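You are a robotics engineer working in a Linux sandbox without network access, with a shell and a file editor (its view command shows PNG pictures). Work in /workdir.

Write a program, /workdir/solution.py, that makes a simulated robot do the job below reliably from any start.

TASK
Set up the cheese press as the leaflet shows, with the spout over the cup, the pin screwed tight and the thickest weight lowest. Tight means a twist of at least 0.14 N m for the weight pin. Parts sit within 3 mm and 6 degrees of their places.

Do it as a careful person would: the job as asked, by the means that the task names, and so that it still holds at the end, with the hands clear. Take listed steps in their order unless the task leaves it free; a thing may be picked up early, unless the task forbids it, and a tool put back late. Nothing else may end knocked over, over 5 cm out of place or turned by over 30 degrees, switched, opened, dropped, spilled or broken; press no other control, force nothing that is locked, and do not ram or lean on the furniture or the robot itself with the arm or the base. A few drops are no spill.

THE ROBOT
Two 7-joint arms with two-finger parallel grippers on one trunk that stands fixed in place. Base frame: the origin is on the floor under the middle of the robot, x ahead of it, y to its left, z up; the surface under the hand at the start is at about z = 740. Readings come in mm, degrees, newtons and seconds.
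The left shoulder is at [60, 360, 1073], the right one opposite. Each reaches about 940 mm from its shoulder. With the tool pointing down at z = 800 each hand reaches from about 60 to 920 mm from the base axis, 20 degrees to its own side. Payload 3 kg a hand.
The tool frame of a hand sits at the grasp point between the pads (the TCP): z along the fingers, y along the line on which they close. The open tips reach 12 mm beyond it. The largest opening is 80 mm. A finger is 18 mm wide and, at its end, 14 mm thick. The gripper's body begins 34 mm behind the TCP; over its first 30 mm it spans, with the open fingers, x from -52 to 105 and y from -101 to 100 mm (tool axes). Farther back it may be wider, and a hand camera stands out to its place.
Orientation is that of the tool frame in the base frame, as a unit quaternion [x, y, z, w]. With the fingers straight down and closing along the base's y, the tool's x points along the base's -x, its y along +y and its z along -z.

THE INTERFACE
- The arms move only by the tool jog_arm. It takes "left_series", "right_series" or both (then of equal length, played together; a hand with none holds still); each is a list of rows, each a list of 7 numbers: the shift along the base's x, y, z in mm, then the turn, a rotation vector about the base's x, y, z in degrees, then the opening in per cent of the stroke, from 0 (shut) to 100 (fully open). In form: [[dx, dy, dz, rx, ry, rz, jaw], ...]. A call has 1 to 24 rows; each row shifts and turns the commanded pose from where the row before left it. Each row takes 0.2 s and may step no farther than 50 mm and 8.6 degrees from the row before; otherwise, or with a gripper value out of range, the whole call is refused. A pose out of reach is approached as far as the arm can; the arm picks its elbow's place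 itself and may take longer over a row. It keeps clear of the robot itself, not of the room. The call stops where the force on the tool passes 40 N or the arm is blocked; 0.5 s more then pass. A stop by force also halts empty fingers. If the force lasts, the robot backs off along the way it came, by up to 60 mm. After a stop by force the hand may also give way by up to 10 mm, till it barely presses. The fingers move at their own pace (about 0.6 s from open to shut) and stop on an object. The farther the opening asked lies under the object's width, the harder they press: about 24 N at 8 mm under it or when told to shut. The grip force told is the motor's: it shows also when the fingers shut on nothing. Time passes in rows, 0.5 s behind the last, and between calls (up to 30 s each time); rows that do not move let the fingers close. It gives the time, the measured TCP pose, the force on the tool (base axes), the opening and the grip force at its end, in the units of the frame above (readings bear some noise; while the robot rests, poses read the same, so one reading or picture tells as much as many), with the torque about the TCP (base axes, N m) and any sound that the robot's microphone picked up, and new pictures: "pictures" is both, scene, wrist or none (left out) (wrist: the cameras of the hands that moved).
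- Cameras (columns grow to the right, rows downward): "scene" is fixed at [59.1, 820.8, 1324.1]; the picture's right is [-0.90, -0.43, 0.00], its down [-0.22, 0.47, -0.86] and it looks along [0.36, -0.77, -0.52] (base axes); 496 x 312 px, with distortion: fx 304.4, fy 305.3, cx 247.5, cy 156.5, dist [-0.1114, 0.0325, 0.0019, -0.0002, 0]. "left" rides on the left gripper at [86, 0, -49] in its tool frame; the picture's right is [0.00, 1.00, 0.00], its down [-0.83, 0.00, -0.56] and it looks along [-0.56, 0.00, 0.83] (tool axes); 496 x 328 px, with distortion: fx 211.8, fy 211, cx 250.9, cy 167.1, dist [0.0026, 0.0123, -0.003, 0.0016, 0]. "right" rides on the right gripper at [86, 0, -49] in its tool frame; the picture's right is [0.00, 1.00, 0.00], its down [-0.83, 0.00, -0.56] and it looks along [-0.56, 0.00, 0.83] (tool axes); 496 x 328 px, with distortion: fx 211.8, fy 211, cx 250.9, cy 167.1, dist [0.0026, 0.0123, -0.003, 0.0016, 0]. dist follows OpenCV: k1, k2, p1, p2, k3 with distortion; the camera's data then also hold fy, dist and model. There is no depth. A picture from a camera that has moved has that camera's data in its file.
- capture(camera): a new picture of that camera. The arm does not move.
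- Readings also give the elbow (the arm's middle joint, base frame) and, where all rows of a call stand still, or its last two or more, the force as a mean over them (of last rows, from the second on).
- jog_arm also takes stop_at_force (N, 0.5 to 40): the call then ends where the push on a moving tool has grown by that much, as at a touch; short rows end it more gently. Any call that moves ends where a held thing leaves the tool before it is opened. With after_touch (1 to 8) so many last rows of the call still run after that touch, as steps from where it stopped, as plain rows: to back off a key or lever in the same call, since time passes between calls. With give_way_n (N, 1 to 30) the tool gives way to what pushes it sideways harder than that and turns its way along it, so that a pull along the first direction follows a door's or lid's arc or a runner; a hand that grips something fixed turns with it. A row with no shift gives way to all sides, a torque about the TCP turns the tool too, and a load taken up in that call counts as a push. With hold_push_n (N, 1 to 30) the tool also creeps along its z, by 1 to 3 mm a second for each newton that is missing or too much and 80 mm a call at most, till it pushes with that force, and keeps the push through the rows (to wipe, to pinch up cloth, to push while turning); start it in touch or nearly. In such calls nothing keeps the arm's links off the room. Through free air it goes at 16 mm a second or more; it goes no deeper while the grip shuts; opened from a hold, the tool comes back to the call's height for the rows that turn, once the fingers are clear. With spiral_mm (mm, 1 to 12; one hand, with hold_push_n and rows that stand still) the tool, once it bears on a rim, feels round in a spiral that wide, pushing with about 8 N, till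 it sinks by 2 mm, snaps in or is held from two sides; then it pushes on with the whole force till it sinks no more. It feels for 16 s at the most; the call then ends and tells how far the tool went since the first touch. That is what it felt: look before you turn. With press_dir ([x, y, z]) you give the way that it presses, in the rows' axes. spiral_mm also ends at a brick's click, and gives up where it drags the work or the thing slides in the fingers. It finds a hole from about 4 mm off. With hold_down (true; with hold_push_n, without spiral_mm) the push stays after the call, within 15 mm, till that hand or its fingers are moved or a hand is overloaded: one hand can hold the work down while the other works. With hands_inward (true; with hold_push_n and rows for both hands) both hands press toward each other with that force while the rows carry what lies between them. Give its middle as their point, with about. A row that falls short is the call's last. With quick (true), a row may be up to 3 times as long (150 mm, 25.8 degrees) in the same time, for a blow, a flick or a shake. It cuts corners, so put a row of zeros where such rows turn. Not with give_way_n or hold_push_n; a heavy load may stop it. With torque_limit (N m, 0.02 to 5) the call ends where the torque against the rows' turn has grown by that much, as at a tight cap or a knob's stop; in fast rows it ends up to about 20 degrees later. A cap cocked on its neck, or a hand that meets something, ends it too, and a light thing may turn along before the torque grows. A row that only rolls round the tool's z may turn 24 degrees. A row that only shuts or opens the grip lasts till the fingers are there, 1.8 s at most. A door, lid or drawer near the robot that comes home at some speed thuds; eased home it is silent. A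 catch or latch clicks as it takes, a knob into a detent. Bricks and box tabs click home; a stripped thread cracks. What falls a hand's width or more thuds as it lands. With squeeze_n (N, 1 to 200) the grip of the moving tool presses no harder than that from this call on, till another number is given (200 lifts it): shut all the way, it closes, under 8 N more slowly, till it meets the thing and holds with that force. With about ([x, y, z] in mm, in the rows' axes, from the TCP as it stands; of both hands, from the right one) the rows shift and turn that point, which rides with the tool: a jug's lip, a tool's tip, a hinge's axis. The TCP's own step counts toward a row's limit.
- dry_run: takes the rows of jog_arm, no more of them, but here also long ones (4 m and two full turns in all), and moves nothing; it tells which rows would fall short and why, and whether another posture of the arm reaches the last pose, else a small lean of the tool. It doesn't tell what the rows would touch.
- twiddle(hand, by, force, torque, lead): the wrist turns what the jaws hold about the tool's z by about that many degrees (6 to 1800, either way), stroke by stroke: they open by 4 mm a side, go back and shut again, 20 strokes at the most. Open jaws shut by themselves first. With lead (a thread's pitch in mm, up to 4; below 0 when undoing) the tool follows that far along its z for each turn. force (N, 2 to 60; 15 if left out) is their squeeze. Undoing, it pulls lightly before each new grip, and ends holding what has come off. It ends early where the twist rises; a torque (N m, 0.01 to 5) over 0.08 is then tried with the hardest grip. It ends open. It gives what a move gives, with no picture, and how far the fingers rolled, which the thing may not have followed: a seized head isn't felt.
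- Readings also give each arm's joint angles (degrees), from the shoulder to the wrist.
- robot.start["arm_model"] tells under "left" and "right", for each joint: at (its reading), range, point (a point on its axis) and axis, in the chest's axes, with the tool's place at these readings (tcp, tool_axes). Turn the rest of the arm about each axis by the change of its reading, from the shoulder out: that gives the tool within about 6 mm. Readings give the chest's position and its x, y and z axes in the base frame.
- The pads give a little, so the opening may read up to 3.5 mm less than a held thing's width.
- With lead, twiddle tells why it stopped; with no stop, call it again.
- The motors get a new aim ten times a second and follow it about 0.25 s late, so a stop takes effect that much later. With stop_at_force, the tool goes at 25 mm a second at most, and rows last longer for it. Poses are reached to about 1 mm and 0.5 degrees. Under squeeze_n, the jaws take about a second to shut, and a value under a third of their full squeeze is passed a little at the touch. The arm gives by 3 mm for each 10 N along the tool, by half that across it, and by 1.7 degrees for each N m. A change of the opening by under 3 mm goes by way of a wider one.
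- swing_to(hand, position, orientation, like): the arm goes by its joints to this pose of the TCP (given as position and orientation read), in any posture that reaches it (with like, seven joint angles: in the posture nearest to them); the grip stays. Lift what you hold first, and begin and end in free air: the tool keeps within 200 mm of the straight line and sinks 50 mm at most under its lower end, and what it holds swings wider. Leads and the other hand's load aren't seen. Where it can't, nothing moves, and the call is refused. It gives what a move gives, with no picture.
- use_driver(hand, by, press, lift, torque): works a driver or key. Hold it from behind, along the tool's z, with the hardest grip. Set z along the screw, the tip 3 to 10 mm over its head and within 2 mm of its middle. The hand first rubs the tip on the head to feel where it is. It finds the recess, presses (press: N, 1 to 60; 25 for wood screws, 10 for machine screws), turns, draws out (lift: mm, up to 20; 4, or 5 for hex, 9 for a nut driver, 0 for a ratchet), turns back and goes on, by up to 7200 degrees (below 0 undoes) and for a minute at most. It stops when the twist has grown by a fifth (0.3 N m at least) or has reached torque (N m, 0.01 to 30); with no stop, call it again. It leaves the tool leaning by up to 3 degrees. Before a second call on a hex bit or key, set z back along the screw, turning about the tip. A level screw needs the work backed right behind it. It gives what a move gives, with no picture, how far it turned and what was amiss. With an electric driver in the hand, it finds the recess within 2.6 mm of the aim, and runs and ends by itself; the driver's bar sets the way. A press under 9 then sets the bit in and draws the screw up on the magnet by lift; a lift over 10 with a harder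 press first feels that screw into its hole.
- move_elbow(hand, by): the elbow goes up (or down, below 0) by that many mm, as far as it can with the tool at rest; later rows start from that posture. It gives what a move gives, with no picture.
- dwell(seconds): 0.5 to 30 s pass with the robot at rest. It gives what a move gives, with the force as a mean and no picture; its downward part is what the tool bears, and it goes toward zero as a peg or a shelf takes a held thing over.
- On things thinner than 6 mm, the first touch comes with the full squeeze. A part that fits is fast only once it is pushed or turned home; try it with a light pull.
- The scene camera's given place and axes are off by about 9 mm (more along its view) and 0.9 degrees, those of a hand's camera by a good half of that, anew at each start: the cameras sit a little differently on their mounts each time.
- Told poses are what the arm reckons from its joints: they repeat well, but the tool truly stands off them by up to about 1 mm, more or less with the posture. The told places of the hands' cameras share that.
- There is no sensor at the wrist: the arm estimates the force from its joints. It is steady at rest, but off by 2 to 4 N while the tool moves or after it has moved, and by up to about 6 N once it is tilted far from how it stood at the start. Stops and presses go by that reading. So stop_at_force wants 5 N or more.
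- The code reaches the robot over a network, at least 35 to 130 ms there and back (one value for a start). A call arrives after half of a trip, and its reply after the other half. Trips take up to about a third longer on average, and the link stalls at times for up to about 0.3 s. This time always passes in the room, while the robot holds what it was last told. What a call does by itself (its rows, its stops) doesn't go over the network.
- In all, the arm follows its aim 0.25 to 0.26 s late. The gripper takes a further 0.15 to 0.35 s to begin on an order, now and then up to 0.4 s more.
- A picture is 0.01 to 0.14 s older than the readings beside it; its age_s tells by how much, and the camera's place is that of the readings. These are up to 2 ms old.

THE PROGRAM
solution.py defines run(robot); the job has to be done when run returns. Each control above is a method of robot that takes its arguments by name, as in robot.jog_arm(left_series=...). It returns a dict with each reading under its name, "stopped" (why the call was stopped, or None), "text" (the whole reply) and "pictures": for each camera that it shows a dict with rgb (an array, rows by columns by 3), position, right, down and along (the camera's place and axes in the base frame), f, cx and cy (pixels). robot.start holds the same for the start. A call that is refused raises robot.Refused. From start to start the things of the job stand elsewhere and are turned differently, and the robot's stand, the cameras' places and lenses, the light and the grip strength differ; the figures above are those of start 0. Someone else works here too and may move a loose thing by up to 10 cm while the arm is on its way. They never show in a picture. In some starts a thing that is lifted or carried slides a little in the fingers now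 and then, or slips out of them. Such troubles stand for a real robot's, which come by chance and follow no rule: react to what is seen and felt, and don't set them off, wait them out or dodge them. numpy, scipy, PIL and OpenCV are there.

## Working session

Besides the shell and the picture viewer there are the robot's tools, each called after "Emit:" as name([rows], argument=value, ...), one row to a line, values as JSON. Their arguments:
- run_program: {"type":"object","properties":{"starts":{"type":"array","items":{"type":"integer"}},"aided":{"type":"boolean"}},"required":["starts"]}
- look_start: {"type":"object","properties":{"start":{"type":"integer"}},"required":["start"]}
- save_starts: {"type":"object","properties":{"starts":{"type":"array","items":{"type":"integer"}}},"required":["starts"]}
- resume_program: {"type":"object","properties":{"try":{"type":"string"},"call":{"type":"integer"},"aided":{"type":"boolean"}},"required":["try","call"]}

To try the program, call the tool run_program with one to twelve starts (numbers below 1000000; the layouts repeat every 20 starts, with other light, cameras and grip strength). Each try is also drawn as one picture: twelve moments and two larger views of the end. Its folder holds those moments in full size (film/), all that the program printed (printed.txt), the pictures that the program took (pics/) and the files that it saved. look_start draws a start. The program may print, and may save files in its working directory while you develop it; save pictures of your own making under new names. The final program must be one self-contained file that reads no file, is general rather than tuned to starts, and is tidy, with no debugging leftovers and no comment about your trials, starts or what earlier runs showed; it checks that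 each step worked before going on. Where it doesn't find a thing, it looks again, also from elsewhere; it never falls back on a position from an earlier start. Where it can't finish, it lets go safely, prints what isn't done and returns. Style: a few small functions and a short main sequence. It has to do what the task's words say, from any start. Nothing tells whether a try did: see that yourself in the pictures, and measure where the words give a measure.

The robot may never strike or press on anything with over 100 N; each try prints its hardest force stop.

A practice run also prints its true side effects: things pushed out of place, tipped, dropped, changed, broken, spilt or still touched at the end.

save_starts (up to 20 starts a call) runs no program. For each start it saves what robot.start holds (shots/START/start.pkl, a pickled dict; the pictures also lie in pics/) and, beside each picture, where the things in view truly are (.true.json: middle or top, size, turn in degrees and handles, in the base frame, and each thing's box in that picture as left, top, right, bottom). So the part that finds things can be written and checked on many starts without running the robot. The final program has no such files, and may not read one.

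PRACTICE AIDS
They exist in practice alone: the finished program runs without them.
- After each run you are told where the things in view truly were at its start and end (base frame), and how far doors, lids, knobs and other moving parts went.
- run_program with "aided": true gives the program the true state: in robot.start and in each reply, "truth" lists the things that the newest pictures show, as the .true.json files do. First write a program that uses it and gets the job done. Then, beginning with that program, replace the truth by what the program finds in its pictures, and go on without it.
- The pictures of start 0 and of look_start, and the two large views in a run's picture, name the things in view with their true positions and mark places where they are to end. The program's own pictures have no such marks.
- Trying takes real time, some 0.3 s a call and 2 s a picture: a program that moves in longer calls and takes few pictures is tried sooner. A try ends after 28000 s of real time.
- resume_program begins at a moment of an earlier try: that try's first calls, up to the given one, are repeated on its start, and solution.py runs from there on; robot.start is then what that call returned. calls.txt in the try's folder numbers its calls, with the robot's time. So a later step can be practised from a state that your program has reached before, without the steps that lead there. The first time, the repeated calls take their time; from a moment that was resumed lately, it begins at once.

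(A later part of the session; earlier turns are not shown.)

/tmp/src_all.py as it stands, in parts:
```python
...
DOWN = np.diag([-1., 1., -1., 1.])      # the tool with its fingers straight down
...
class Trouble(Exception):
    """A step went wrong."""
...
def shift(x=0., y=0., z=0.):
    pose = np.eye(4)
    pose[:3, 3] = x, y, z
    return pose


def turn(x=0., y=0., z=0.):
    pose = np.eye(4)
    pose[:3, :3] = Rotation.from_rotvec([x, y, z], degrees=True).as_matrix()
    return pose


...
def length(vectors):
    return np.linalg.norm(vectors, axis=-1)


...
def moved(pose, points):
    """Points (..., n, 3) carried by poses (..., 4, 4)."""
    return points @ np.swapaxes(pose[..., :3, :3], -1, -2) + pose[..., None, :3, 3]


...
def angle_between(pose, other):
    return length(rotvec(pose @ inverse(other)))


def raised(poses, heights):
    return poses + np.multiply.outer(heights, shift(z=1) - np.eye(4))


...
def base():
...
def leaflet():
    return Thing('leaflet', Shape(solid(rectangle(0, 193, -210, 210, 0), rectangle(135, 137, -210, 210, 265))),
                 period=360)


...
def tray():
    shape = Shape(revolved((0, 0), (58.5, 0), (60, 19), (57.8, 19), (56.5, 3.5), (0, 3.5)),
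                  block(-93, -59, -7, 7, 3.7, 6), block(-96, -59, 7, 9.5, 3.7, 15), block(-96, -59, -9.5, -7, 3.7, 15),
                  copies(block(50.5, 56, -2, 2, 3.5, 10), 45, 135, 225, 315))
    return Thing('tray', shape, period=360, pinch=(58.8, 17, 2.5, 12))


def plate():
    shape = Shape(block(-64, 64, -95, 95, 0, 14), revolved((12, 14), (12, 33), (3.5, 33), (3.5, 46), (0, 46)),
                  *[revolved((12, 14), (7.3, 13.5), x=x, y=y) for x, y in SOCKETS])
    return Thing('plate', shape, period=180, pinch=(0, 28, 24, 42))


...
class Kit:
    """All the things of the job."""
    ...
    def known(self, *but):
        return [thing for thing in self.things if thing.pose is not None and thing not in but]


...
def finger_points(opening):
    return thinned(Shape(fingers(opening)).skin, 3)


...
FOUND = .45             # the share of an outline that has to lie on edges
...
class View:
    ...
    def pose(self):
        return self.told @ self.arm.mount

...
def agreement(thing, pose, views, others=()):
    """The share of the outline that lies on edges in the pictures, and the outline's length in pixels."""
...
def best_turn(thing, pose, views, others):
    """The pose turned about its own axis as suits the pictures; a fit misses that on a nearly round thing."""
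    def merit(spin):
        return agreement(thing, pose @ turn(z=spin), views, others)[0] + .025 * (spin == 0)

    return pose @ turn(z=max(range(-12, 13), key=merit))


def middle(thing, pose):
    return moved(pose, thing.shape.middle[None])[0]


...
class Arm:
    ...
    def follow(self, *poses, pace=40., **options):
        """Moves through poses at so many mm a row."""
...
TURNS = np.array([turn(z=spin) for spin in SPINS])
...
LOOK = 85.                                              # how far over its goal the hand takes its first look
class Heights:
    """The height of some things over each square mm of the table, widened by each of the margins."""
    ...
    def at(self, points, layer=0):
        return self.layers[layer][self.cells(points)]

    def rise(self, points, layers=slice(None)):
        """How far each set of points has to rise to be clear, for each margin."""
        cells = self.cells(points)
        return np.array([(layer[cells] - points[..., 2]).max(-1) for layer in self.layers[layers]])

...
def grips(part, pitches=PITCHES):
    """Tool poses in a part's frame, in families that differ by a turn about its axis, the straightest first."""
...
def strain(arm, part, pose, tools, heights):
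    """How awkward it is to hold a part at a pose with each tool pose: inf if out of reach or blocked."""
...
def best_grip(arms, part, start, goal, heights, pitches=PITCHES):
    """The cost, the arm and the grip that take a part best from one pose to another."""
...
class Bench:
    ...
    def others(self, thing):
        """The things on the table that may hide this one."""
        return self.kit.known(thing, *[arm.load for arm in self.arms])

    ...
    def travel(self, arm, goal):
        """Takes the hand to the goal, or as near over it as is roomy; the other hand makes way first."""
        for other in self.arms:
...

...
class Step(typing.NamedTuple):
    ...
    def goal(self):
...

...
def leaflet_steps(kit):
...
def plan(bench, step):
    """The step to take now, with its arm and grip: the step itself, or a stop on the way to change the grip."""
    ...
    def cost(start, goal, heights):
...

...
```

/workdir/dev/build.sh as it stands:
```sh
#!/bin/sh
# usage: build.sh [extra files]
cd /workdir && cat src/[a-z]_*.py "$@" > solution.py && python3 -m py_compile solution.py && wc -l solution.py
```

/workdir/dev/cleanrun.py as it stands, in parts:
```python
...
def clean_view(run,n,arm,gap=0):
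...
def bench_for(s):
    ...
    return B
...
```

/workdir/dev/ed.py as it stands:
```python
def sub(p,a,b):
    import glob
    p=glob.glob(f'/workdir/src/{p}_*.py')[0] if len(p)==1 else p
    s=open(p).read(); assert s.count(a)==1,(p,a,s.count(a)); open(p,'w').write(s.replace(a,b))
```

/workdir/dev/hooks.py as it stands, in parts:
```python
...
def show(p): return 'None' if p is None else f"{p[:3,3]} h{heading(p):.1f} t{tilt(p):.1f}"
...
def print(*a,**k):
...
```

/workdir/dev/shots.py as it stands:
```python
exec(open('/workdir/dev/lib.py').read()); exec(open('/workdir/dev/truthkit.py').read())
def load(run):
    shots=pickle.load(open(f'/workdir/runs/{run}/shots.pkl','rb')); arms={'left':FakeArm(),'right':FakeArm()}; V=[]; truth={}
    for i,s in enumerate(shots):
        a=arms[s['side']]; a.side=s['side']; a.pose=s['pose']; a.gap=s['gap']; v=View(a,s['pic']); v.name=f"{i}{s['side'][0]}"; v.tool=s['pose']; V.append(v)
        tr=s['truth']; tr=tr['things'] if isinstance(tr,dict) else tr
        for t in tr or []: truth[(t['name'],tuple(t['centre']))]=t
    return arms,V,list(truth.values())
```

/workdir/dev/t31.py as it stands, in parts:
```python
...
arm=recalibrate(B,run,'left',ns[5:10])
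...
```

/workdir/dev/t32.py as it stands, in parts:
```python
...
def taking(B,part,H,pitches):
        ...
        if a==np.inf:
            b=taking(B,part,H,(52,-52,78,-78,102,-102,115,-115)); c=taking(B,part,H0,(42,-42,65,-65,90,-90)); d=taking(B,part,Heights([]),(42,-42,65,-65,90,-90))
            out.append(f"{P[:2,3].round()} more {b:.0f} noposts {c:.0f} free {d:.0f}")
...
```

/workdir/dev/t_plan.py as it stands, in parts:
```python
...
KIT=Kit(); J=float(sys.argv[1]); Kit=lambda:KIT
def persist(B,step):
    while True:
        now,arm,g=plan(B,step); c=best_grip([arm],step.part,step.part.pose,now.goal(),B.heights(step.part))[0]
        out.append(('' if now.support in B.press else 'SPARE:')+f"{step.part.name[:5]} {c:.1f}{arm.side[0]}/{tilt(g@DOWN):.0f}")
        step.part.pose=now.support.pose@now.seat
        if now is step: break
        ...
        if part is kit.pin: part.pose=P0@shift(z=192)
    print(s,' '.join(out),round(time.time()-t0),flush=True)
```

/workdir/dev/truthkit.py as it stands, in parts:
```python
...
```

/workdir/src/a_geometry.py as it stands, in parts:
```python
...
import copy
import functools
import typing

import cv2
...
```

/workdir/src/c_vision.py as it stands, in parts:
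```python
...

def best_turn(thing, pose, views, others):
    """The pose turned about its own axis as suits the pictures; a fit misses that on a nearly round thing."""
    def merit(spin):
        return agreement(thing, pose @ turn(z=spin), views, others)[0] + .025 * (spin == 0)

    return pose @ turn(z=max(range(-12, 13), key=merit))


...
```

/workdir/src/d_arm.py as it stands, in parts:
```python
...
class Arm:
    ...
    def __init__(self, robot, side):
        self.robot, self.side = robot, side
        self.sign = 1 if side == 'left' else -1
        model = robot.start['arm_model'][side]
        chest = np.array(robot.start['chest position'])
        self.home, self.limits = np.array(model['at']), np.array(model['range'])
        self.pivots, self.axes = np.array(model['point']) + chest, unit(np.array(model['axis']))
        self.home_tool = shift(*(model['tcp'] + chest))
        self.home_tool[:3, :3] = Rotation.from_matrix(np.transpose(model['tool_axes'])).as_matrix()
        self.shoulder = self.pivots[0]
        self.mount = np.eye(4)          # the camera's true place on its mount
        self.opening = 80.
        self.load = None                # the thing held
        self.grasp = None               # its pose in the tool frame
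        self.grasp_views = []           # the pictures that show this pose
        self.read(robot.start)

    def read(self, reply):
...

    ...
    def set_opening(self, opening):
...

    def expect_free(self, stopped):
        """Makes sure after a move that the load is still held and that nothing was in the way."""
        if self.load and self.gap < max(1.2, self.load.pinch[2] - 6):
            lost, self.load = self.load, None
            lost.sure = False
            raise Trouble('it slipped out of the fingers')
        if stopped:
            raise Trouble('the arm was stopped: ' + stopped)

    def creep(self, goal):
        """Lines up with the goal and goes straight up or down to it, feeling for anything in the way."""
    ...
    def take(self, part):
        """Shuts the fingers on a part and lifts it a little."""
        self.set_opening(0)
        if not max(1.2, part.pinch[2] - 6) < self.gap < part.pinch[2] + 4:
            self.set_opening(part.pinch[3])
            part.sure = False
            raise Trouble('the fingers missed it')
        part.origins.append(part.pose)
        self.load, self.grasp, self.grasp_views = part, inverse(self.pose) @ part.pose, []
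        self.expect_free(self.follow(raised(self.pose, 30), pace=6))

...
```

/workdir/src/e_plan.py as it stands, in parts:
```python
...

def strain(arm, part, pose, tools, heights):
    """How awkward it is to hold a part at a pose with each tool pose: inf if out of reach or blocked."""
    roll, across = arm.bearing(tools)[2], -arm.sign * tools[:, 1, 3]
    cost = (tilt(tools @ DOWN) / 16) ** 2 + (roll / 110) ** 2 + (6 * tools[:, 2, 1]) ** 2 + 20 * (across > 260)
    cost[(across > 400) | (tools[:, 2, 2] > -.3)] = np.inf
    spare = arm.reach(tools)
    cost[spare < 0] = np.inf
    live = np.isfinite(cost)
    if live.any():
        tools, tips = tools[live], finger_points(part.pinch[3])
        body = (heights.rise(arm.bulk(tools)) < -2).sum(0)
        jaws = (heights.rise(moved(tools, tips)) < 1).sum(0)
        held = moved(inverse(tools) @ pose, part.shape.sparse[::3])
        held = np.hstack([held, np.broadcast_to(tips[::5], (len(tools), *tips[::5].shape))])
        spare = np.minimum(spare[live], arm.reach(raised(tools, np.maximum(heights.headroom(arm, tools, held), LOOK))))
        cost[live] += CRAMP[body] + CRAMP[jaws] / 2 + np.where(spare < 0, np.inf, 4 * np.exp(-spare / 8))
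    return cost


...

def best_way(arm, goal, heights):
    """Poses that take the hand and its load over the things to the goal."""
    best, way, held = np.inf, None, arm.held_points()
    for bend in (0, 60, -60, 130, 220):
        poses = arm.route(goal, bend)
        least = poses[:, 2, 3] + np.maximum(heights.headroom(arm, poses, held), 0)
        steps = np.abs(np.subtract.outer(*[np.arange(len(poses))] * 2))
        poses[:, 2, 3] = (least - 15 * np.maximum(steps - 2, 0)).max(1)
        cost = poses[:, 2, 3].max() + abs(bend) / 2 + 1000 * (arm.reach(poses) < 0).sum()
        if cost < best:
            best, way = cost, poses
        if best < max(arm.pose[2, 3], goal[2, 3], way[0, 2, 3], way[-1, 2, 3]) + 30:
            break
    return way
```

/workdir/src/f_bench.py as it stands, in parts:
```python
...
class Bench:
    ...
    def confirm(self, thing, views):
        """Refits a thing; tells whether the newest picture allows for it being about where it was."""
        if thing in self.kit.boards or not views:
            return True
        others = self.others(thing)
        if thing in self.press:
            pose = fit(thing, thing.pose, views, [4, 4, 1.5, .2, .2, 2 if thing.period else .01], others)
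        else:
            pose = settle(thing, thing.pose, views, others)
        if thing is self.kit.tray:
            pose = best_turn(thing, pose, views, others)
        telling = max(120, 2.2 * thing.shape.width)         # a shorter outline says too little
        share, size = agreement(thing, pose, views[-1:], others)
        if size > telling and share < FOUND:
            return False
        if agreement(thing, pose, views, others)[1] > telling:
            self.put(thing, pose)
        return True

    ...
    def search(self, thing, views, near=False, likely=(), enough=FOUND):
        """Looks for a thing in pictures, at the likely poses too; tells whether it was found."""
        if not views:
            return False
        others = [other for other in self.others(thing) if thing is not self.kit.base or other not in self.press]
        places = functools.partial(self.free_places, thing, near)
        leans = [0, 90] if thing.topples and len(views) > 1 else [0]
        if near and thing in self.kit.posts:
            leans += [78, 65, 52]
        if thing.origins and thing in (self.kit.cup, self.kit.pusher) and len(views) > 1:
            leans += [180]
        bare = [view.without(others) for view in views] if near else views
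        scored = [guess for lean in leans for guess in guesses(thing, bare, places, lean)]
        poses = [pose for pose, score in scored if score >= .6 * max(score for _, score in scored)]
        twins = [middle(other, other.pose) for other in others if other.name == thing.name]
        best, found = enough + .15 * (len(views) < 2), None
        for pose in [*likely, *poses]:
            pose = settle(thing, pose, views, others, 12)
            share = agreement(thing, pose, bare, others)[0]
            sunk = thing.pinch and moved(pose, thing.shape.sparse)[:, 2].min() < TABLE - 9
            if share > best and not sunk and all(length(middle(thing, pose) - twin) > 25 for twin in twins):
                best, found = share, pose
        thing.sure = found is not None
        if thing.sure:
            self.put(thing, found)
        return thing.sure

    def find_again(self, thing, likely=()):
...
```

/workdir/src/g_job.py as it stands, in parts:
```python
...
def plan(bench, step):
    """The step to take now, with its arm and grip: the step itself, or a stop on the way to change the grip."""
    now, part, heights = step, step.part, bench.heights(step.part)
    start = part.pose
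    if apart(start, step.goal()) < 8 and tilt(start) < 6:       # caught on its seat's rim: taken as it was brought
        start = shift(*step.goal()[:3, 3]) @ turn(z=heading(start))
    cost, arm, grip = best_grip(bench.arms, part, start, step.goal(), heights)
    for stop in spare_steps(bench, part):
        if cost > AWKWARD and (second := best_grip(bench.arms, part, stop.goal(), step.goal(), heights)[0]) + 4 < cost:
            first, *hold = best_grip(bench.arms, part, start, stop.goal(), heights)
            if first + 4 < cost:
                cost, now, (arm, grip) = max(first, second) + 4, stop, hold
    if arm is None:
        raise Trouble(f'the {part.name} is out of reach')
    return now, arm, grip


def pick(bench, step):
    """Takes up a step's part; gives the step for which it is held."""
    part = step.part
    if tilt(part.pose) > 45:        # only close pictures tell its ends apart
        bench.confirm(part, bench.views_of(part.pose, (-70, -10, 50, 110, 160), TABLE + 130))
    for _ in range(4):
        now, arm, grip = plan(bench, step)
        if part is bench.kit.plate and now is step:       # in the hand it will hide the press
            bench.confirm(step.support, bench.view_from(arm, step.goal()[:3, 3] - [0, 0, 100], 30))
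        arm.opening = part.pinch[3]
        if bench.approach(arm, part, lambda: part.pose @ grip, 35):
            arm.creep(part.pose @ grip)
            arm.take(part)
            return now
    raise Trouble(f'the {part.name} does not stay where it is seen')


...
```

View /workdir/runs/026_start119/film.png

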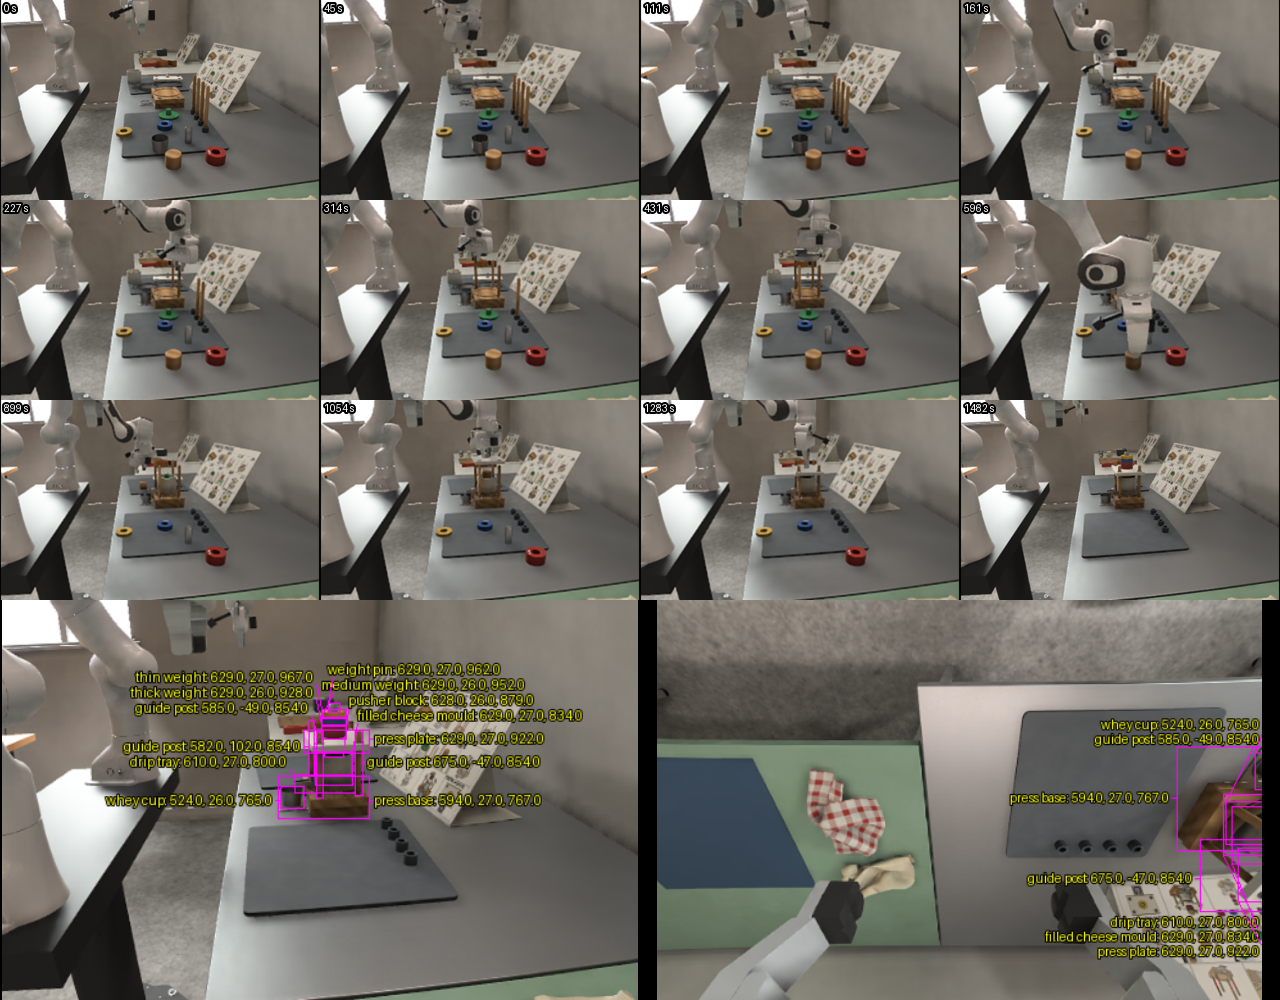

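```bash
cd /workdir && python3 - <<'E'
exec(open('/workdir/dev/ed.py').read())
sub('c','''def best_turn(thing, pose, views, others):
    """The pose turned about its own axis as suits the pictures; a fit misses that on a nearly round thing."""
    def merit(spin):
        return agreement(thing, pose @ turn(z=spin), views, others)[0] + .025 * (spin == 0)

    return pose @ turn(z=max(range(-12, 13), key=merit))
''','''def best_turn(thing, pose, views, others, spins):
    """The pose turned about its own axis so that most of the outline is seen; a fit misses that on a round thing."""
    def merit(spin):
        share, size = agreement(thing, pose @ turn(z=spin), views, others)
        return (share - FOUND) * size + bias * (spin == 0)

    bias = .025 * agreement(thing, pose, views, others)[1]
    return pose @ turn(z=max(spins, key=merit))
''')
sub('f',"pose = best_turn(thing, pose, views, others)","pose = best_turn(thing, pose, views, others, range(-12, 13))")
sub('f','''        thing.sure = found is not None
        if thing.sure:
''','''        thing.sure = found is not None
        if thing.sure and thing is self.kit.tray:
            found = best_turn(thing, found, views, others, range(-180, 180, 2))
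        if thing.sure:
''')
sub('d','''        self.grasp_views = []           # the pictures that show this pose
''','''        self.grasp_views = []           # the pictures that show this pose
        self.blocked = []               # the tool poses at which something was in the way
''')
sub('d','''        if stopped:
            raise Trouble('the arm was stopped: ' + stopped)''','''        if stopped:
            self.blocked.append(self.pose)
            raise Trouble('the arm was ' + stopped)''')
sub('d','''            self.set_opening(part.pinch[3])
            part.sure = False
            raise Trouble('the fingers missed it')
        part.origins.append(part.pose)
''','''            self.set_opening(part.pinch[3])
            self.blocked.append(self.pose)
            raise Trouble('the fingers missed it')
        part.sure = True
        part.origins.append(part.pose)
''')
sub('d',"# the tool poses at which something was in the way","# the tool poses at which a move or a grip has failed")
sub('g','''            arm.creep(part.pose @ grip)
            arm.take(part)''','''            part.sure = False       # till it is held
            arm.creep(part.pose @ grip)
            arm.take(part)''')
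sub('e','''    cost[(across > 400)''','''    for failed in arm.blocked:
        cost += 5 * (length((tools - failed)[:, :2, 3]) < 20) * (angle_between(tools, failed) < 25)
    cost[(across > 400)''')
E
sed -i 's/self\.blocked/self.failures/; s/for failed in arm.blocked/for failed in arm.failures/' src/d_arm.py src/e_plan.py; sed -i 's/self.failures = \[\]               #/self.failures = []              #/' src/d_arm.py; grep -n "failures" src/*.py; cat dev/t26.py | cut -c1-240
cat > dev/t33.py <<'E'
exec(open('/workdir/dev/t31.py').read().split("def scan")[0])
true=shift(416.5,220,750)@turn(z=-10.5); vs=[clean_view(run,n,arm,12) for n in (225,227,229)]
for d in range(0,360,45):
    t0=time.time(); p=best_turn(t,true@turn(z=d),vs,B.others(t),range(-180,180,2)); print(d,show(p),round(time.time()-t0,1))
E
OMP_NUM_THREADS=1 python3 dev/t33.py
```

```text
src/d_arm.py:26:        self.failures = []              # the tool poses at which a move or a grip has failed
src/d_arm.py:112:            self.failures.append(self.pose)
src/d_arm.py:129:            self.failures.append(self.pose)
src/e_plan.py:61:    for failed in arm.failures:
exec(open('/workdir/dev/t8.py').read().replace("if __name__=='__main__'","if 0"))
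def views_for(S,idx,zero=True):
    arms={k:FakeArm() for k in('left','right')}; vs=[]
    for i in idx:
        s=S[i]; a=arms[s['side']]; a.pose=s['pose']; a.gap=s['gap']; a.load=None; a.side=s['side']
        v=View(a,s['pic']); v.name=f"#{i}{s['side'][0]}"; v.truth=s['truth']; vs.append(v)
    B=Bench.__new__(Bench); B.kit=kit=KIT; B.arms=list(arms.values()); B.press=[kit.base]
    for t in kit.things: t.pose,t.sure=None,False
    return B,vs
def true_base(S):
    c=[x for s in S for x in s['truth'] or [] if x['name']=='press base'][0]
    return shift(*c['centre'][:2],740)@turn(z=c['yaw']+90)@shift(34.5)
if __name__=='__main__':
  T=[]
  for run in sys.argv[1:]:
    S=shots_of(run); B,vs=views_for(S,range(8)); t=KIT.base; tb=true_base(S); print(run,show(tb))
    for p,s in guesses(t,vs,functools.partial(B.free_places,t,False),0):
        q=settle(t,p,vs,[],12); print(show(p),'%.2f'%s,'->',show(q),'%.2f %d'%agreement(t,q,vs))
    q=settle(t,tb,vs,[],12); print('truth ->',show(q),'%.2f %d'%agreement(t,q,vs))
    T+=[overlay(v,[(t,tb)],sc=1) for v in vs]
  sheet(T,4)
['leaflet', 'board', 'rest']
cal [5.11 4.16 3.7 ] [np.float64(0.88), np.float64(0.88), np.float64(0.9), np.float64(0.93), np.float64(0.89)]
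[ 442. -372.  740.] h-0.0 t0.0
False
was [346.61 174.26 748.5 ] h-12.0 t0.0
0 [416.5 220.  750. ] h-10.5 t0.0 2.3
45 [416.5 220.  750. ] h-11.5 t0.0 2.3
90 [416.5 220.  750. ] h-10.5 t0.0 2.3
135 [416.5 220.  750. ] h-11.5 t0.0 2.2
180 [416.5 220.  750. ] h-10.5 t0.0 2.2
225 [416.5 220.  750. ] h-11.5 t0.0 2.2
270 [416.5 220.  750. ] h-10.5 t0.0 2.3
315 [416.5 220.  750. ] h-11.5 t0.0 2.3
```

```bash
cd /workdir && python3 - <<'E'
exec(open('/workdir/dev/ed.py').read())
sub('e','''def strain(arm, part, pose, tools, heights):''','''def strain(arm, part, pose, tools, heights, shut=False):''')
sub('e','''finger_points(part.pinch[3])
        body''','''finger_points(0 if shut else part.pinch[3])
        body''')
sub('e','''def best_way(arm, goal, heights):''','''def best_shove(arms, part, others):
    """The arm and the first and last tool pose with which shut fingers push a part to where it can be taken."""
    around, heights, points = Heights(others + [part]), Heights(others), moved(part.pose, part.shape.sparse)
    leans = np.vstack([TURNS[::3] @ turn(y=pitch) @ DOWN for pitch in (0, 15, -15, 30, -30)])
    best, found, centre = np.inf, None, middle(part, part.pose)
    for way, far in itertools.product(TURNS[::6, :3, 0], (50, 110)):
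        there, push = shift(*far * way) @ part.pose, shift(*(far + 10) * way)
        if heights.rise(points + np.linspace(10, far, 10)[:, None, None] * way)[0].max() < 4:
            behind = centre + (((points - centre) @ way).min() - 22) * way
            tools = shift(*behind[:2], points[:, 2].min() + 20) @ leans
            for arm in arms:
                costs = strain(arm, part, part.pose, tools, around, True)
                costs += strain(arm, part, there, push @ tools, heights, True)
                if costs.min() < best and (cost := costs.min() + best_grip(arms, part, there, there, heights)[0]) < best:
                    best, found = cost, (arm, tools[costs.argmin()], push @ tools[costs.argmin()])
    return found


def best_way(arm, goal, heights):''')
sub('a',"import functools\n","import functools\nimport itertools\n")
sub('g','''    if arm is None:
        raise Trouble(f'the {part.name} is out of reach')
    return now, arm, grip
''','''    if arm is None:
        shove(bench, part)
        raise Trouble(f'the {part.name} is out of reach')
    return now, arm, grip


def shove(bench, part):
    """Slides a part that no grip reaches to a handier place, if there is a way."""
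    if best_grip(bench.arms, part, part.pose, part.pose, bench.heights(part))[1] is None:
        part.sure = False
        if found := best_shove(bench.arms, part, bench.others(part)):
            arm, first, last = found
            arm.opening = 0
            bench.travel(arm, raised(first, LOOK))
            arm.creep(first)
            arm.follow(last, pace=3, stop_at_force=8)
            part.pose = shift(*(arm.pose - first)[:2, 3]) @ part.pose
            arm.creep(raised(arm.pose, LOOK))
''')
E
awk 'length>120' src/*.py
cat > dev/t34.py <<'E'
exec(open('/workdir/dev/cleanrun.py').read())
B=bench_for(112); kit=B.kit
for t,(p,s) in zip(kit.things,pickle.load(open('/tmp/k112.pkl','rb'))): t.pose,t.sure=p,s
t0=time.time(); f=best_shove(B.arms,kit.cup,B.others(kit.cup)); print(time.time()-t0)
if f: print(f[0].side,show(f[1]),show(f[2]))
E
OMP_NUM_THREADS=1 python3 dev/t34.py
python3 - <<'E'
s=open('/workdir/dev/t32.py').read()
s=s.replace("b=taking(B,part,H,(52,-52,78,-78,102,-102,115,-115)); c=taking(B,part,H0,(42,-42,65,-65,90,-90)); d=taking(B,part,Heights([]),(42,-42,65,-65,90,-90))","t0=time.time(); f=best_shove(B.arms,part,B.others(part)); b=0 if f else np.inf; c=time.time()-t0; d=0")
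open('/workdir/dev/t35.py','w').write(s)
E
(OMP_NUM_THREADS=1 python3 dev/t35.py cup > /tmp/cup.txt 2>&1 &  OMP_NUM_THREADS=1 python3 dev/t35.py pin > /tmp/pin.txt 2>&1; wait); grep -v '\[\]' /tmp/cup.txt /tmp/pin.txt
```

```text
                if costs.min() < best and (cost := costs.min() + best_grip(arms, part, there, there, heights)[0]) < best:
1.6698713302612305
/tmp/cup.txt:2 [ 799. -237.] ['[ 721. -236.] more inf noposts 2 free 0']
/tmp/cup.txt:4 [ 809. -440.] ['[ 861. -413.] more inf noposts 5 free 0', '[ 674. -359.] more 0 noposts 3 free 0']
/tmp/cup.txt:6 [ 564. -387.] ['[ 573. -421.] more 0 noposts 3 free 0', '[ 563. -357.] more inf noposts 1 free 0', '[ 691. -360.] more inf noposts 1 free 0', '[ 570. -419.] more inf noposts 2 free 0']
/tmp/cup.txt:10 [ 596. -452.] ['[ 518. -517.] more 0 noposts 4 free 0']
/tmp/cup.txt:11 [ 790. -367.] ['[ 800. -352.] more inf noposts 2 free 0', '[ 794. -348.] more inf noposts 2 free 0']
/tmp/cup.txt:14 [ 339. -257.] ['[ 337. -373.] more 0 noposts 11 free 0', '[ 315. -256.] more 0 noposts 13 free 0']
/tmp/cup.txt:18 [ 767. -472.] ['[ 872. -457.] more inf noposts 3 free 0']
/tmp/cup.txt:19 [ 541. -415.] ['[ 690. -406.] more 0 noposts 2 free 0']
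/tmp/cup.txt:cup [100.  14.   8.   0.   0.]
/tmp/pin.txt:3 [ 910. -439.] ['[ 934. -388.] more inf noposts 2 free 0', '[ 883. -417.] more 0 noposts 10 free 0', '[ 981. -392.] more inf noposts 2 free 0']
/tmp/pin.txt:4 [ 693. -435.] ['[ 737. -407.] more 0 noposts 7 free 0']
/tmp/pin.txt:5 [ 821. -545.] ['[ 942. -612.] more inf noposts 1 free 0', '[ 890. -512.] more inf noposts 5 free 0']
/tmp/pin.txt:6 [ 706. -425.] ['[ 681. -478.] more 0 noposts 5 free 0']
/tmp/pin.txt:11 [ 710. -332.] ['[ 713. -314.] more 0 noposts 5 free 0', '[ 706. -310.] more 0 noposts 3 free 0']
/tmp/pin.txt:12 [ 751. -116.] ['[765. -92.] more inf noposts 1 free 0', '[ 727. -123.] more inf noposts 1 free 0', '[ 789. -111.] more inf noposts 1 free 0', '[ 808. -101.] more inf noposts 1 free 0', '[753. -60.] more inf noposts 1 free 0']
/tmp/pin.txt:16 [ 723. -162.] ['[ 654. -227.] more 0 noposts 7 free 0', '[ 815. -189.] more inf noposts 1 free 0', '[ 787. -132.] more inf noposts 1 free 0', '[827. -83.] more inf noposts 1 free 0', '[ 819. -182.] more inf noposts 1 free 0']
/tmp/pin.txt:17 [ 260. -510.] ['[ 316. -511.] more 0 noposts 6 free 0', '[ 250. -509.] more 0 noposts 6 free 0', '[ 278. -533.] more 0 noposts 5 free 0']
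/tmp/pin.txt:pin [100.  22.  13.   0.   0.]
```

```bash
cd /workdir && cat >> dev/t34.py <<'E'
part=kit.cup; others=B.others(part); arm=B.arms[0]
around, heights, points = Heights(others + [part]), Heights(others), moved(part.pose, part.shape.sparse); centre=middle(part,part.pose)
leans = np.vstack([TURNS[::3] @ turn(y=pitch) @ DOWN for pitch in (0, 15, -15, 30, -30,45,-45)])
for way, far in itertools.product(TURNS[::6, :3, 0], (50, 110)):
    there, push = shift(*far * way) @ part.pose, shift(*(far + 10) * way)
    r=heights.rise(points + np.linspace(10, far, 10)[:, None, None] * way)[0].max()
    behind = centre + (((points - centre) @ way).min() - 22) * way
    tools = shift(*behind[:2], points[:, 2].min() + 20) @ leans
    a=strain(arm, part, part.pose, tools, around, True); b=strain(arm, part, there, push @ tools, heights, True)
    print(way[:2],far,'rise %.0f'%r,behind[:2].round(),'%.1f %.1f %.1f'%(a.min(),b.min(),(a+b).min()),'%.1f'%best_grip([arm],part,there,there,heights)[0])
# finer grips
H=heights
for pitch in (65,78,90,102,115,130):
  for p,fam in grips(part,(pitch,-pitch)):
    best=np.inf
    for d in np.arange(0,5,1.):
        best=min(best,strain(arm,part,part.pose,part.pose@turn(z=d)@fam,H).min())
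    print(p,best)
E
OMP_NUM_THREADS=1 python3 dev/t34.py
```

```text
1.6496307849884033
[1. 0.] 50 rise 1 [ 825. -395.] 16.5 10.2 inf inf
[1. 0.] 110 rise 1 [ 825. -395.] 16.5 inf inf inf
[0.87 0.5 ] 50 rise 1 [ 832. -420.] 7.2 10.4 26.0 inf
[0.87 0.5 ] 110 rise 1 [ 832. -420.] 7.2 inf inf inf
[0.5  0.87] 50 rise 1 [ 849. -442.] 3.0 10.1 21.9 inf
[0.5  0.87] 110 rise 1 [ 849. -442.] 3.0 inf inf inf
[0. 1.] 50 rise 3 [ 876. -443.] 6.3 10.0 22.8 inf
[0. 1.] 110 rise 8 [ 876. -443.] 6.3 inf inf inf
[-0.5   0.87] 50 rise 13 [ 899. -434.] 15.1 10.4 inf 3.4
[-0.5   0.87] 110 rise 13 [ 899. -434.] 15.1 inf inf 22.8
[-0.87  0.5 ] 50 rise 13 [ 922. -421.] inf 9.5 inf 4.8
[-0.87  0.5 ] 110 rise 13 [ 922. -421.] inf inf inf inf
[-1.  0.] 50 rise 1 [ 929. -395.] inf 9.5 inf 2.2
[-1.  0.] 110 rise 9 [ 929. -395.] inf 1.6 inf 5.3
[-0.87 -0.5 ] 50 rise 1 [ 918. -371.] inf 9.4 inf 2.9
[-0.87 -0.5 ] 110 rise 4 [ 918. -371.] inf 2.3 inf 4.0
[-0.5  -0.87] 50 rise 1 [ 902. -349.] inf 9.5 inf 5.2
[-0.5  -0.87] 110 rise 1 [ 902. -349.] inf 2.0 inf 2.3
[-0. -1.] 50 rise 1 [ 876. -345.] inf 9.7 inf inf
[-0. -1.] 110 rise 1 [ 876. -345.] inf 4.2 inf 33.5
[ 0.5  -0.87] 50 rise 1 [ 852. -354.] inf 10.1 inf inf
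[ 0.5  -0.87] 110 rise 1 [ 852. -354.] inf 18.7 inf inf
[ 0.87 -0.5 ] 50 rise 1 [ 830. -368.] 16.6 10.0 inf inf
[ 0.87 -0.5 ] 110 rise 1 [ 830. -368.] 16.6 inf inf inf
65 inf
-65 inf
78 inf
-78 inf
90 inf
-90 inf
102 inf
-102 inf
115 inf
-115 inf
130 inf
-130 inf
```

```bash
cd /workdir && python3 - <<'E'
s=open('/workdir/dev/t_plan.py').read()
s=s.replace("def persist(B,step):","def shove(B,part):\n    f=best_shove(B.arms,part,B.others(part)); out.append(f'TAKING {best_grip(B.arms,part,part.pose,part.pose,B.heights(part))[0]:.0f} SHOVE {bool(f)}')\ndef persist(B,step):")
s=s.replace("print(s,' '.join(out),","print(s,' '.join(o for o in out if 'NONE' in o or 'SHOVE' in o),")
open('/workdir/dev/t36.py','w').write(s)
E
(OMP_NUM_THREADS=1 timeout 560 python3 dev/t36.py 90 $(seq 0 19) > /tmp/a.txt 2>&1 &  OMP_NUM_THREADS=1 timeout 560 python3 dev/t36.py 60 $(seq 20 39) > /tmp/b.txt 2>&1; wait); cat /tmp/a.txt /tmp/b.txt
```

```text
0  37
1  74
2 TAKING 2 SHOVE True NONE tray [388. 389.] 43
3 TAKING inf SHOVE False NONE pin [ 947. -521.] 28
4  19
5  33
6  28
7 TAKING 1 SHOVE True NONE tray [447. 320.] 51
8 TAKING inf SHOVE False NONE follower [ 949. -261.] TAKING inf SHOVE False NONE pin [ 606. -423.] 64
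9  49
10  44
11  32
12 TAKING inf SHOVE False NONE cup [ 925. -399.] 52
20  39
21  70
22 TAKING 1 SHOVE True NONE tray [443. 370.] 40
23  21
24  17
25  31
26  29
27  40
28 TAKING inf SHOVE False NONE follower [ 939. -300.] TAKING inf SHOVE True NONE pin [ 677. -543.] 69
29  45
30  37
31  33
32  48
33  22
```

```bash
cd /workdir && cat > dev/t37.py <<'E'
exec(open('/workdir/dev/cleanrun.py').read())
KIT=Kit(); Kit=lambda:KIT
for s in (2,7):
    B=bench_for(s); print(s,[b.pose is not None and show(b.pose) for b in KIT.boards],show(KIT.tray.pose),show(KIT.mould.pose),show(KIT.plate.pose),show(KIT.base.pose))
E
python3 dev/t37.py; grep -h "search board" runs/0*_start{2,22,42,62,82,7,27,47,87}/log.txt 2>/dev/null | head
```

```text
2 ['[ 540. -213.  740.] h-0.0 t0.0', False] [432.49 310.82 748.5 ] h98.0 t0.0 [413. 531. 748.] h116.0 t0.0 [647. 430. 754.] h-123.0 t0.0 [621.2   78.79 740.  ] h3.0 t0.0
7 ['[ 483. -261.  740.] h-0.0 t0.0', False] [447.98 230.06 748.5 ] h-3.0 t0.0 [452. 492. 747.] h-155.0 t0.0 [600. 264. 757.] h-3.0 t0.0 [583.23  27.2  740.  ] h2.0 t0.0
[46 84s 157r]   search board 13 True [ 540.1 -211.3  739.9] h-0.3 t0.0 0.88 6345 err=[  0.1   0.7 -10.1] tilt 0 yaw -0.3
[46 84s 166r]   search board 13 True [548.9 371.7 740. ] h-1.9 t0.0 0.80 5182 err=[  8.9 583.7 -10. ] tilt 0 yaw -1.9
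[46 86s 142r]   search board 13 True [ 539.8 -212.7  740. ] h-0.3 t0.0 0.88 6411 err=[ -0.2  -0.7 -10. ] tilt 0 yaw -0.3
[46 86s 148r]   search board 13 True [550.4 370.7 740. ] h-1.9 t0.0 0.83 5115 err=[ 10.4 582.7 -10. ] tilt 0 yaw -1.9
[46 89s 149r]   search board 13 True [ 540.5 -213.3  739.9] h-0.4 t0.0 0.86 6432 err=[  0.5  -0.3 -10.1] tilt 0 yaw -0.4
[46 89s 155r]   search board 13 True [551.1 369.5 740. ] h-1.9 t0.0 0.79 5154 err=[ 11.1 582.5 -10. ] tilt 0 yaw -1.9
[44 84s 103r]   search board 13 True [ 540.1 -212.2  740. ] h-0.2 t0.0 0.87 6350 err=[  0.1   0.8 -10. ] tilt 0 yaw -0.2
[44 84s 110r]   search board 13 True [550.2 370.5 740. ] h-2.0 t0.0 0.82 5153 err=[ 10.2 583.5 -10. ] tilt 0 yaw -2.0
[46 83s 148r]   search board 13 True [512.7 312.7 740. ] h-2.5 t0.0 0.89 5111 err=[ 29.7 573.7 -10. ] tilt 0 yaw -2.5
[46 83s 156r]   search board 13 True [ 482.9 -261.6  740. ] h-0.3 t0.0 0.87 6120 err=[ -0.1  -0.6 -10. ] tilt 0 yaw -0.3
```

```bash
cd /workdir && cat > dev/t38.py <<'E'
exec(open('/workdir/dev/cleanrun.py').read())
KIT=Kit(); Kit=lambda:KIT
def shove(B,part): out.append(f'TAKING {best_grip(B.arms,part,part.pose,part.pose,B.heights(part))[0]:.0f}')
for s in map(int,sys.argv[2:]):
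    B=bench_for(s); kit=KIT; P0=kit.base.pose; rng=np.random.default_rng(s)
    if kit.boards[0].pose is None: continue
    if kit.boards[1].pose is None:
        b=kit.boards[0].pose; kit.boards[1].pose=shift(0,580 if b[1,3]<0 else -580)@b; kit.boards[1].sure=True
    if kit.leaflet.pose is None: kit.leaflet.pose=shift(moved(P0,kit.base.shape.middle[None])[0,0]+200,P0[1,3],740)@turn(z=5)
    part=getattr(kit,sys.argv[1]); out=[]
    if part.pose is None: continue
    for step in leaflet_steps(kit):
        if step.part is part: break
        step.part.pose=step.support.pose@step.seat
    o=part.pose; H=B.heights(part); Hn=Heights(kit.known(part,*kit.boards))
    for k in range(4):
        for _ in range(99):
            a=rng.uniform(0,7); J=rng.uniform(50,100); P=shift(J*np.cos(a),J*np.sin(a))@o
            if Hn.at(moved(P,part.shape.sparse),1).max()<=740: P[2,3]=max(P[2,3],H.at(moved(P,part.shape.sparse)).max()); break
        else: continue
        part.pose=P
        try:
            for n in range(4):
                now,arm,g=plan(B,step); c=best_grip([arm],part,part.pose,now.goal(),H)[0]; out.append('%s%.0f'%('' if now is step else 'via',c))
                if now is step: break
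                part.pose=now.support.pose@now.seat
        except Trouble as e: out.append(f'NONE {part.pose[:2,3].round()}')
    print(s,' '.join(out),flush=True)
E
(OMP_NUM_THREADS=1 timeout 560 python3 dev/t38.py tray $(seq 0 9) > /tmp/a.txt 2>&1 &  OMP_NUM_THREADS=1 timeout 560 python3 dev/t38.py tray $(seq 10 19) > /tmp/b.txt 2>&1; wait); cat /tmp/a.txt /tmp/b.txt
```

```text
0 3 3 3 5
1 via2 3 7 via2 3 via2 3
2 via2 3 4 8 via1 3
3 5 5 5 7
4 3 6 3 8
5 4 4 7 4
6 4 6 via1 6 via1 6
7 9 3 3 6
8 7 7 8 4
9 4 3 4 via2 6
10 4 6 via1 4 4
11 via0 3 3 via1 3 3
12 8 8 10 via1 3
13 6 9 7 6
14 3 via1 3 3 via1 3
15 5 3 3 3
16 4 6 6 via0 6
18 3 4 5 3
19 8 3 3 3
```

```bash
cd /workdir && cat > dev/t39.py <<'E'
exec(open('/workdir/dev/cleanrun.py').read())
B=bench_for(8); kit=B.kit; part=kit.pin
for t in kit.known(): print(t.name,show(t.pose))
for step in leaflet_steps(kit):
    if step.part is part: break
    step.part.pose=step.support.pose@step.seat
H=B.heights(part); arm=B.arms[0]
for xy in ((606,-423),(677,-543)):
    part.pose=shift(*xy,H.at(np.array([*xy,0.])))
    print(xy,part.pose[2,3],best_grip(B.arms,part,part.pose,part.pose,H)[0],best_grip(B.arms,part,part.pose,step.goal(),H)[0])
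E
python3 dev/t39.py
```

```text
base [704.2   33.79 740.  ] h3.0 t0.0
board [ 642. -272.  740.] h-0.0 t0.0
plate [724. 278. 757.] h-6.0 t0.0
mould [588. 485. 748.] h28.0 t0.0
tray [522.9 282.8 748.5] h147.0 t0.0
follower [ 883. -322.  740.] h-146.0 t0.0
thick weight [ 459. -441.  745.] h117.0 t0.0
medium weight [497.  51. 740.] h148.0 t0.0
thin weight [ 738. -478.  740.] h89.0 t0.0
post [ 767. -152.  748.] h-0.0 t0.0
post [ 767. -207.  748.] h-0.0 t0.0
post [ 767. -262.  748.] h-0.0 t0.0
post [ 767. -317.  748.] h-0.0 t0.0
holder [ 767. -152.  748.] h-0.0 t0.0
holder [ 767. -207.  748.] h-0.0 t0.0
holder [ 767. -262.  748.] h-0.0 t0.0
holder [ 767. -317.  748.] h-0.0 t0.0
pusher [ 607. -144.  748.] h165.0 t0.0
cup [ 828. -496.  740.] h117.0 t0.0
pin [ 626. -511.  752.] h-180.0 t90.0
(606, -423) 748.0 0.07886385513514056 0.36926915218941975
(677, -543) 740.0 0.02377859096484461 0.34172652010427174
```

```bash
cd /workdir && python3 - <<'E'
import re
exec(open('/workdir/dev/ed.py').read())
sub('e','''heights, shut=False):''','''heights):''')
sub('e','''finger_points(0 if shut else part.pinch[3])''','''finger_points(part.pinch[3])''')
s=open('src/e_plan.py').read(); i=s.index('def best_shove'); j=s.index('def best_way'); open('dev/shove_plan.txt','w').write(s[i:j]); open('src/e_plan.py','w').write(s[:i]+s[j:])
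sub('a',"import itertools\n","")
s=open('src/g_job.py').read(); i=s.index('def shove'); j=s.index('def pick'); open('dev/shove_job.txt','w').write(s[i:j]); open('src/g_job.py','w').write(s[:i]+s[j:])
sub('g',"        shove(bench, part)\n","")
E
sh dev/build.sh; awk 'length>120' solution.py; diff dev/clean_v2.py solution.py; cp solution.py dev/clean_v3.py
```

```text
1397 solution.py
458,459c458,459
< def best_turn(thing, pose, views, others):
<     """The pose turned about its own axis as suits the pictures; a fit misses that on a nearly round thing."""
---
> def best_turn(thing, pose, views, others, spins):
>     """The pose turned about its own axis so that most of the outline is seen; a fit misses that on a round thing."""
461c461,462
<         return agreement(thing, pose @ turn(z=spin), views, others)[0] + .025 * (spin == 0)
---
>         share, size = agreement(thing, pose @ turn(z=spin), views, others)
>         return (share - FOUND) * size + bias * (spin == 0)
463c464,465
<     return pose @ turn(z=max(range(-12, 13), key=merit))
---
>     bias = .025 * agreement(thing, pose, views, others)[1]
>     return pose @ turn(z=max(spins, key=merit))
609a612
>         self.failures = []              # the tool poses at which a move or a grip has failed
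695c698,699
<             raise Trouble('the arm was stopped: ' + stopped)
---
>             self.failures.append(self.pose)
>             raise Trouble('the arm was ' + stopped)
711c715
<             part.sure = False
---
>             self.failures.append(self.pose)
712a717
>         part.sure = True
839a845,846
>     for failed in arm.failures:
>         cost += 5 * (length((tools - failed)[:, :2, 3]) < 20) * (angle_between(tools, failed) < 25)
1000c1007
<             pose = best_turn(thing, pose, views, others)
---
>             pose = best_turn(thing, pose, views, others, range(-12, 13))
1064a1072,1073
>         if thing.sure and thing is self.kit.tray:
>             found = best_turn(thing, found, views, others, range(-180, 180, 2))
1202a1212
>             part.sure = False       # till it is held
```

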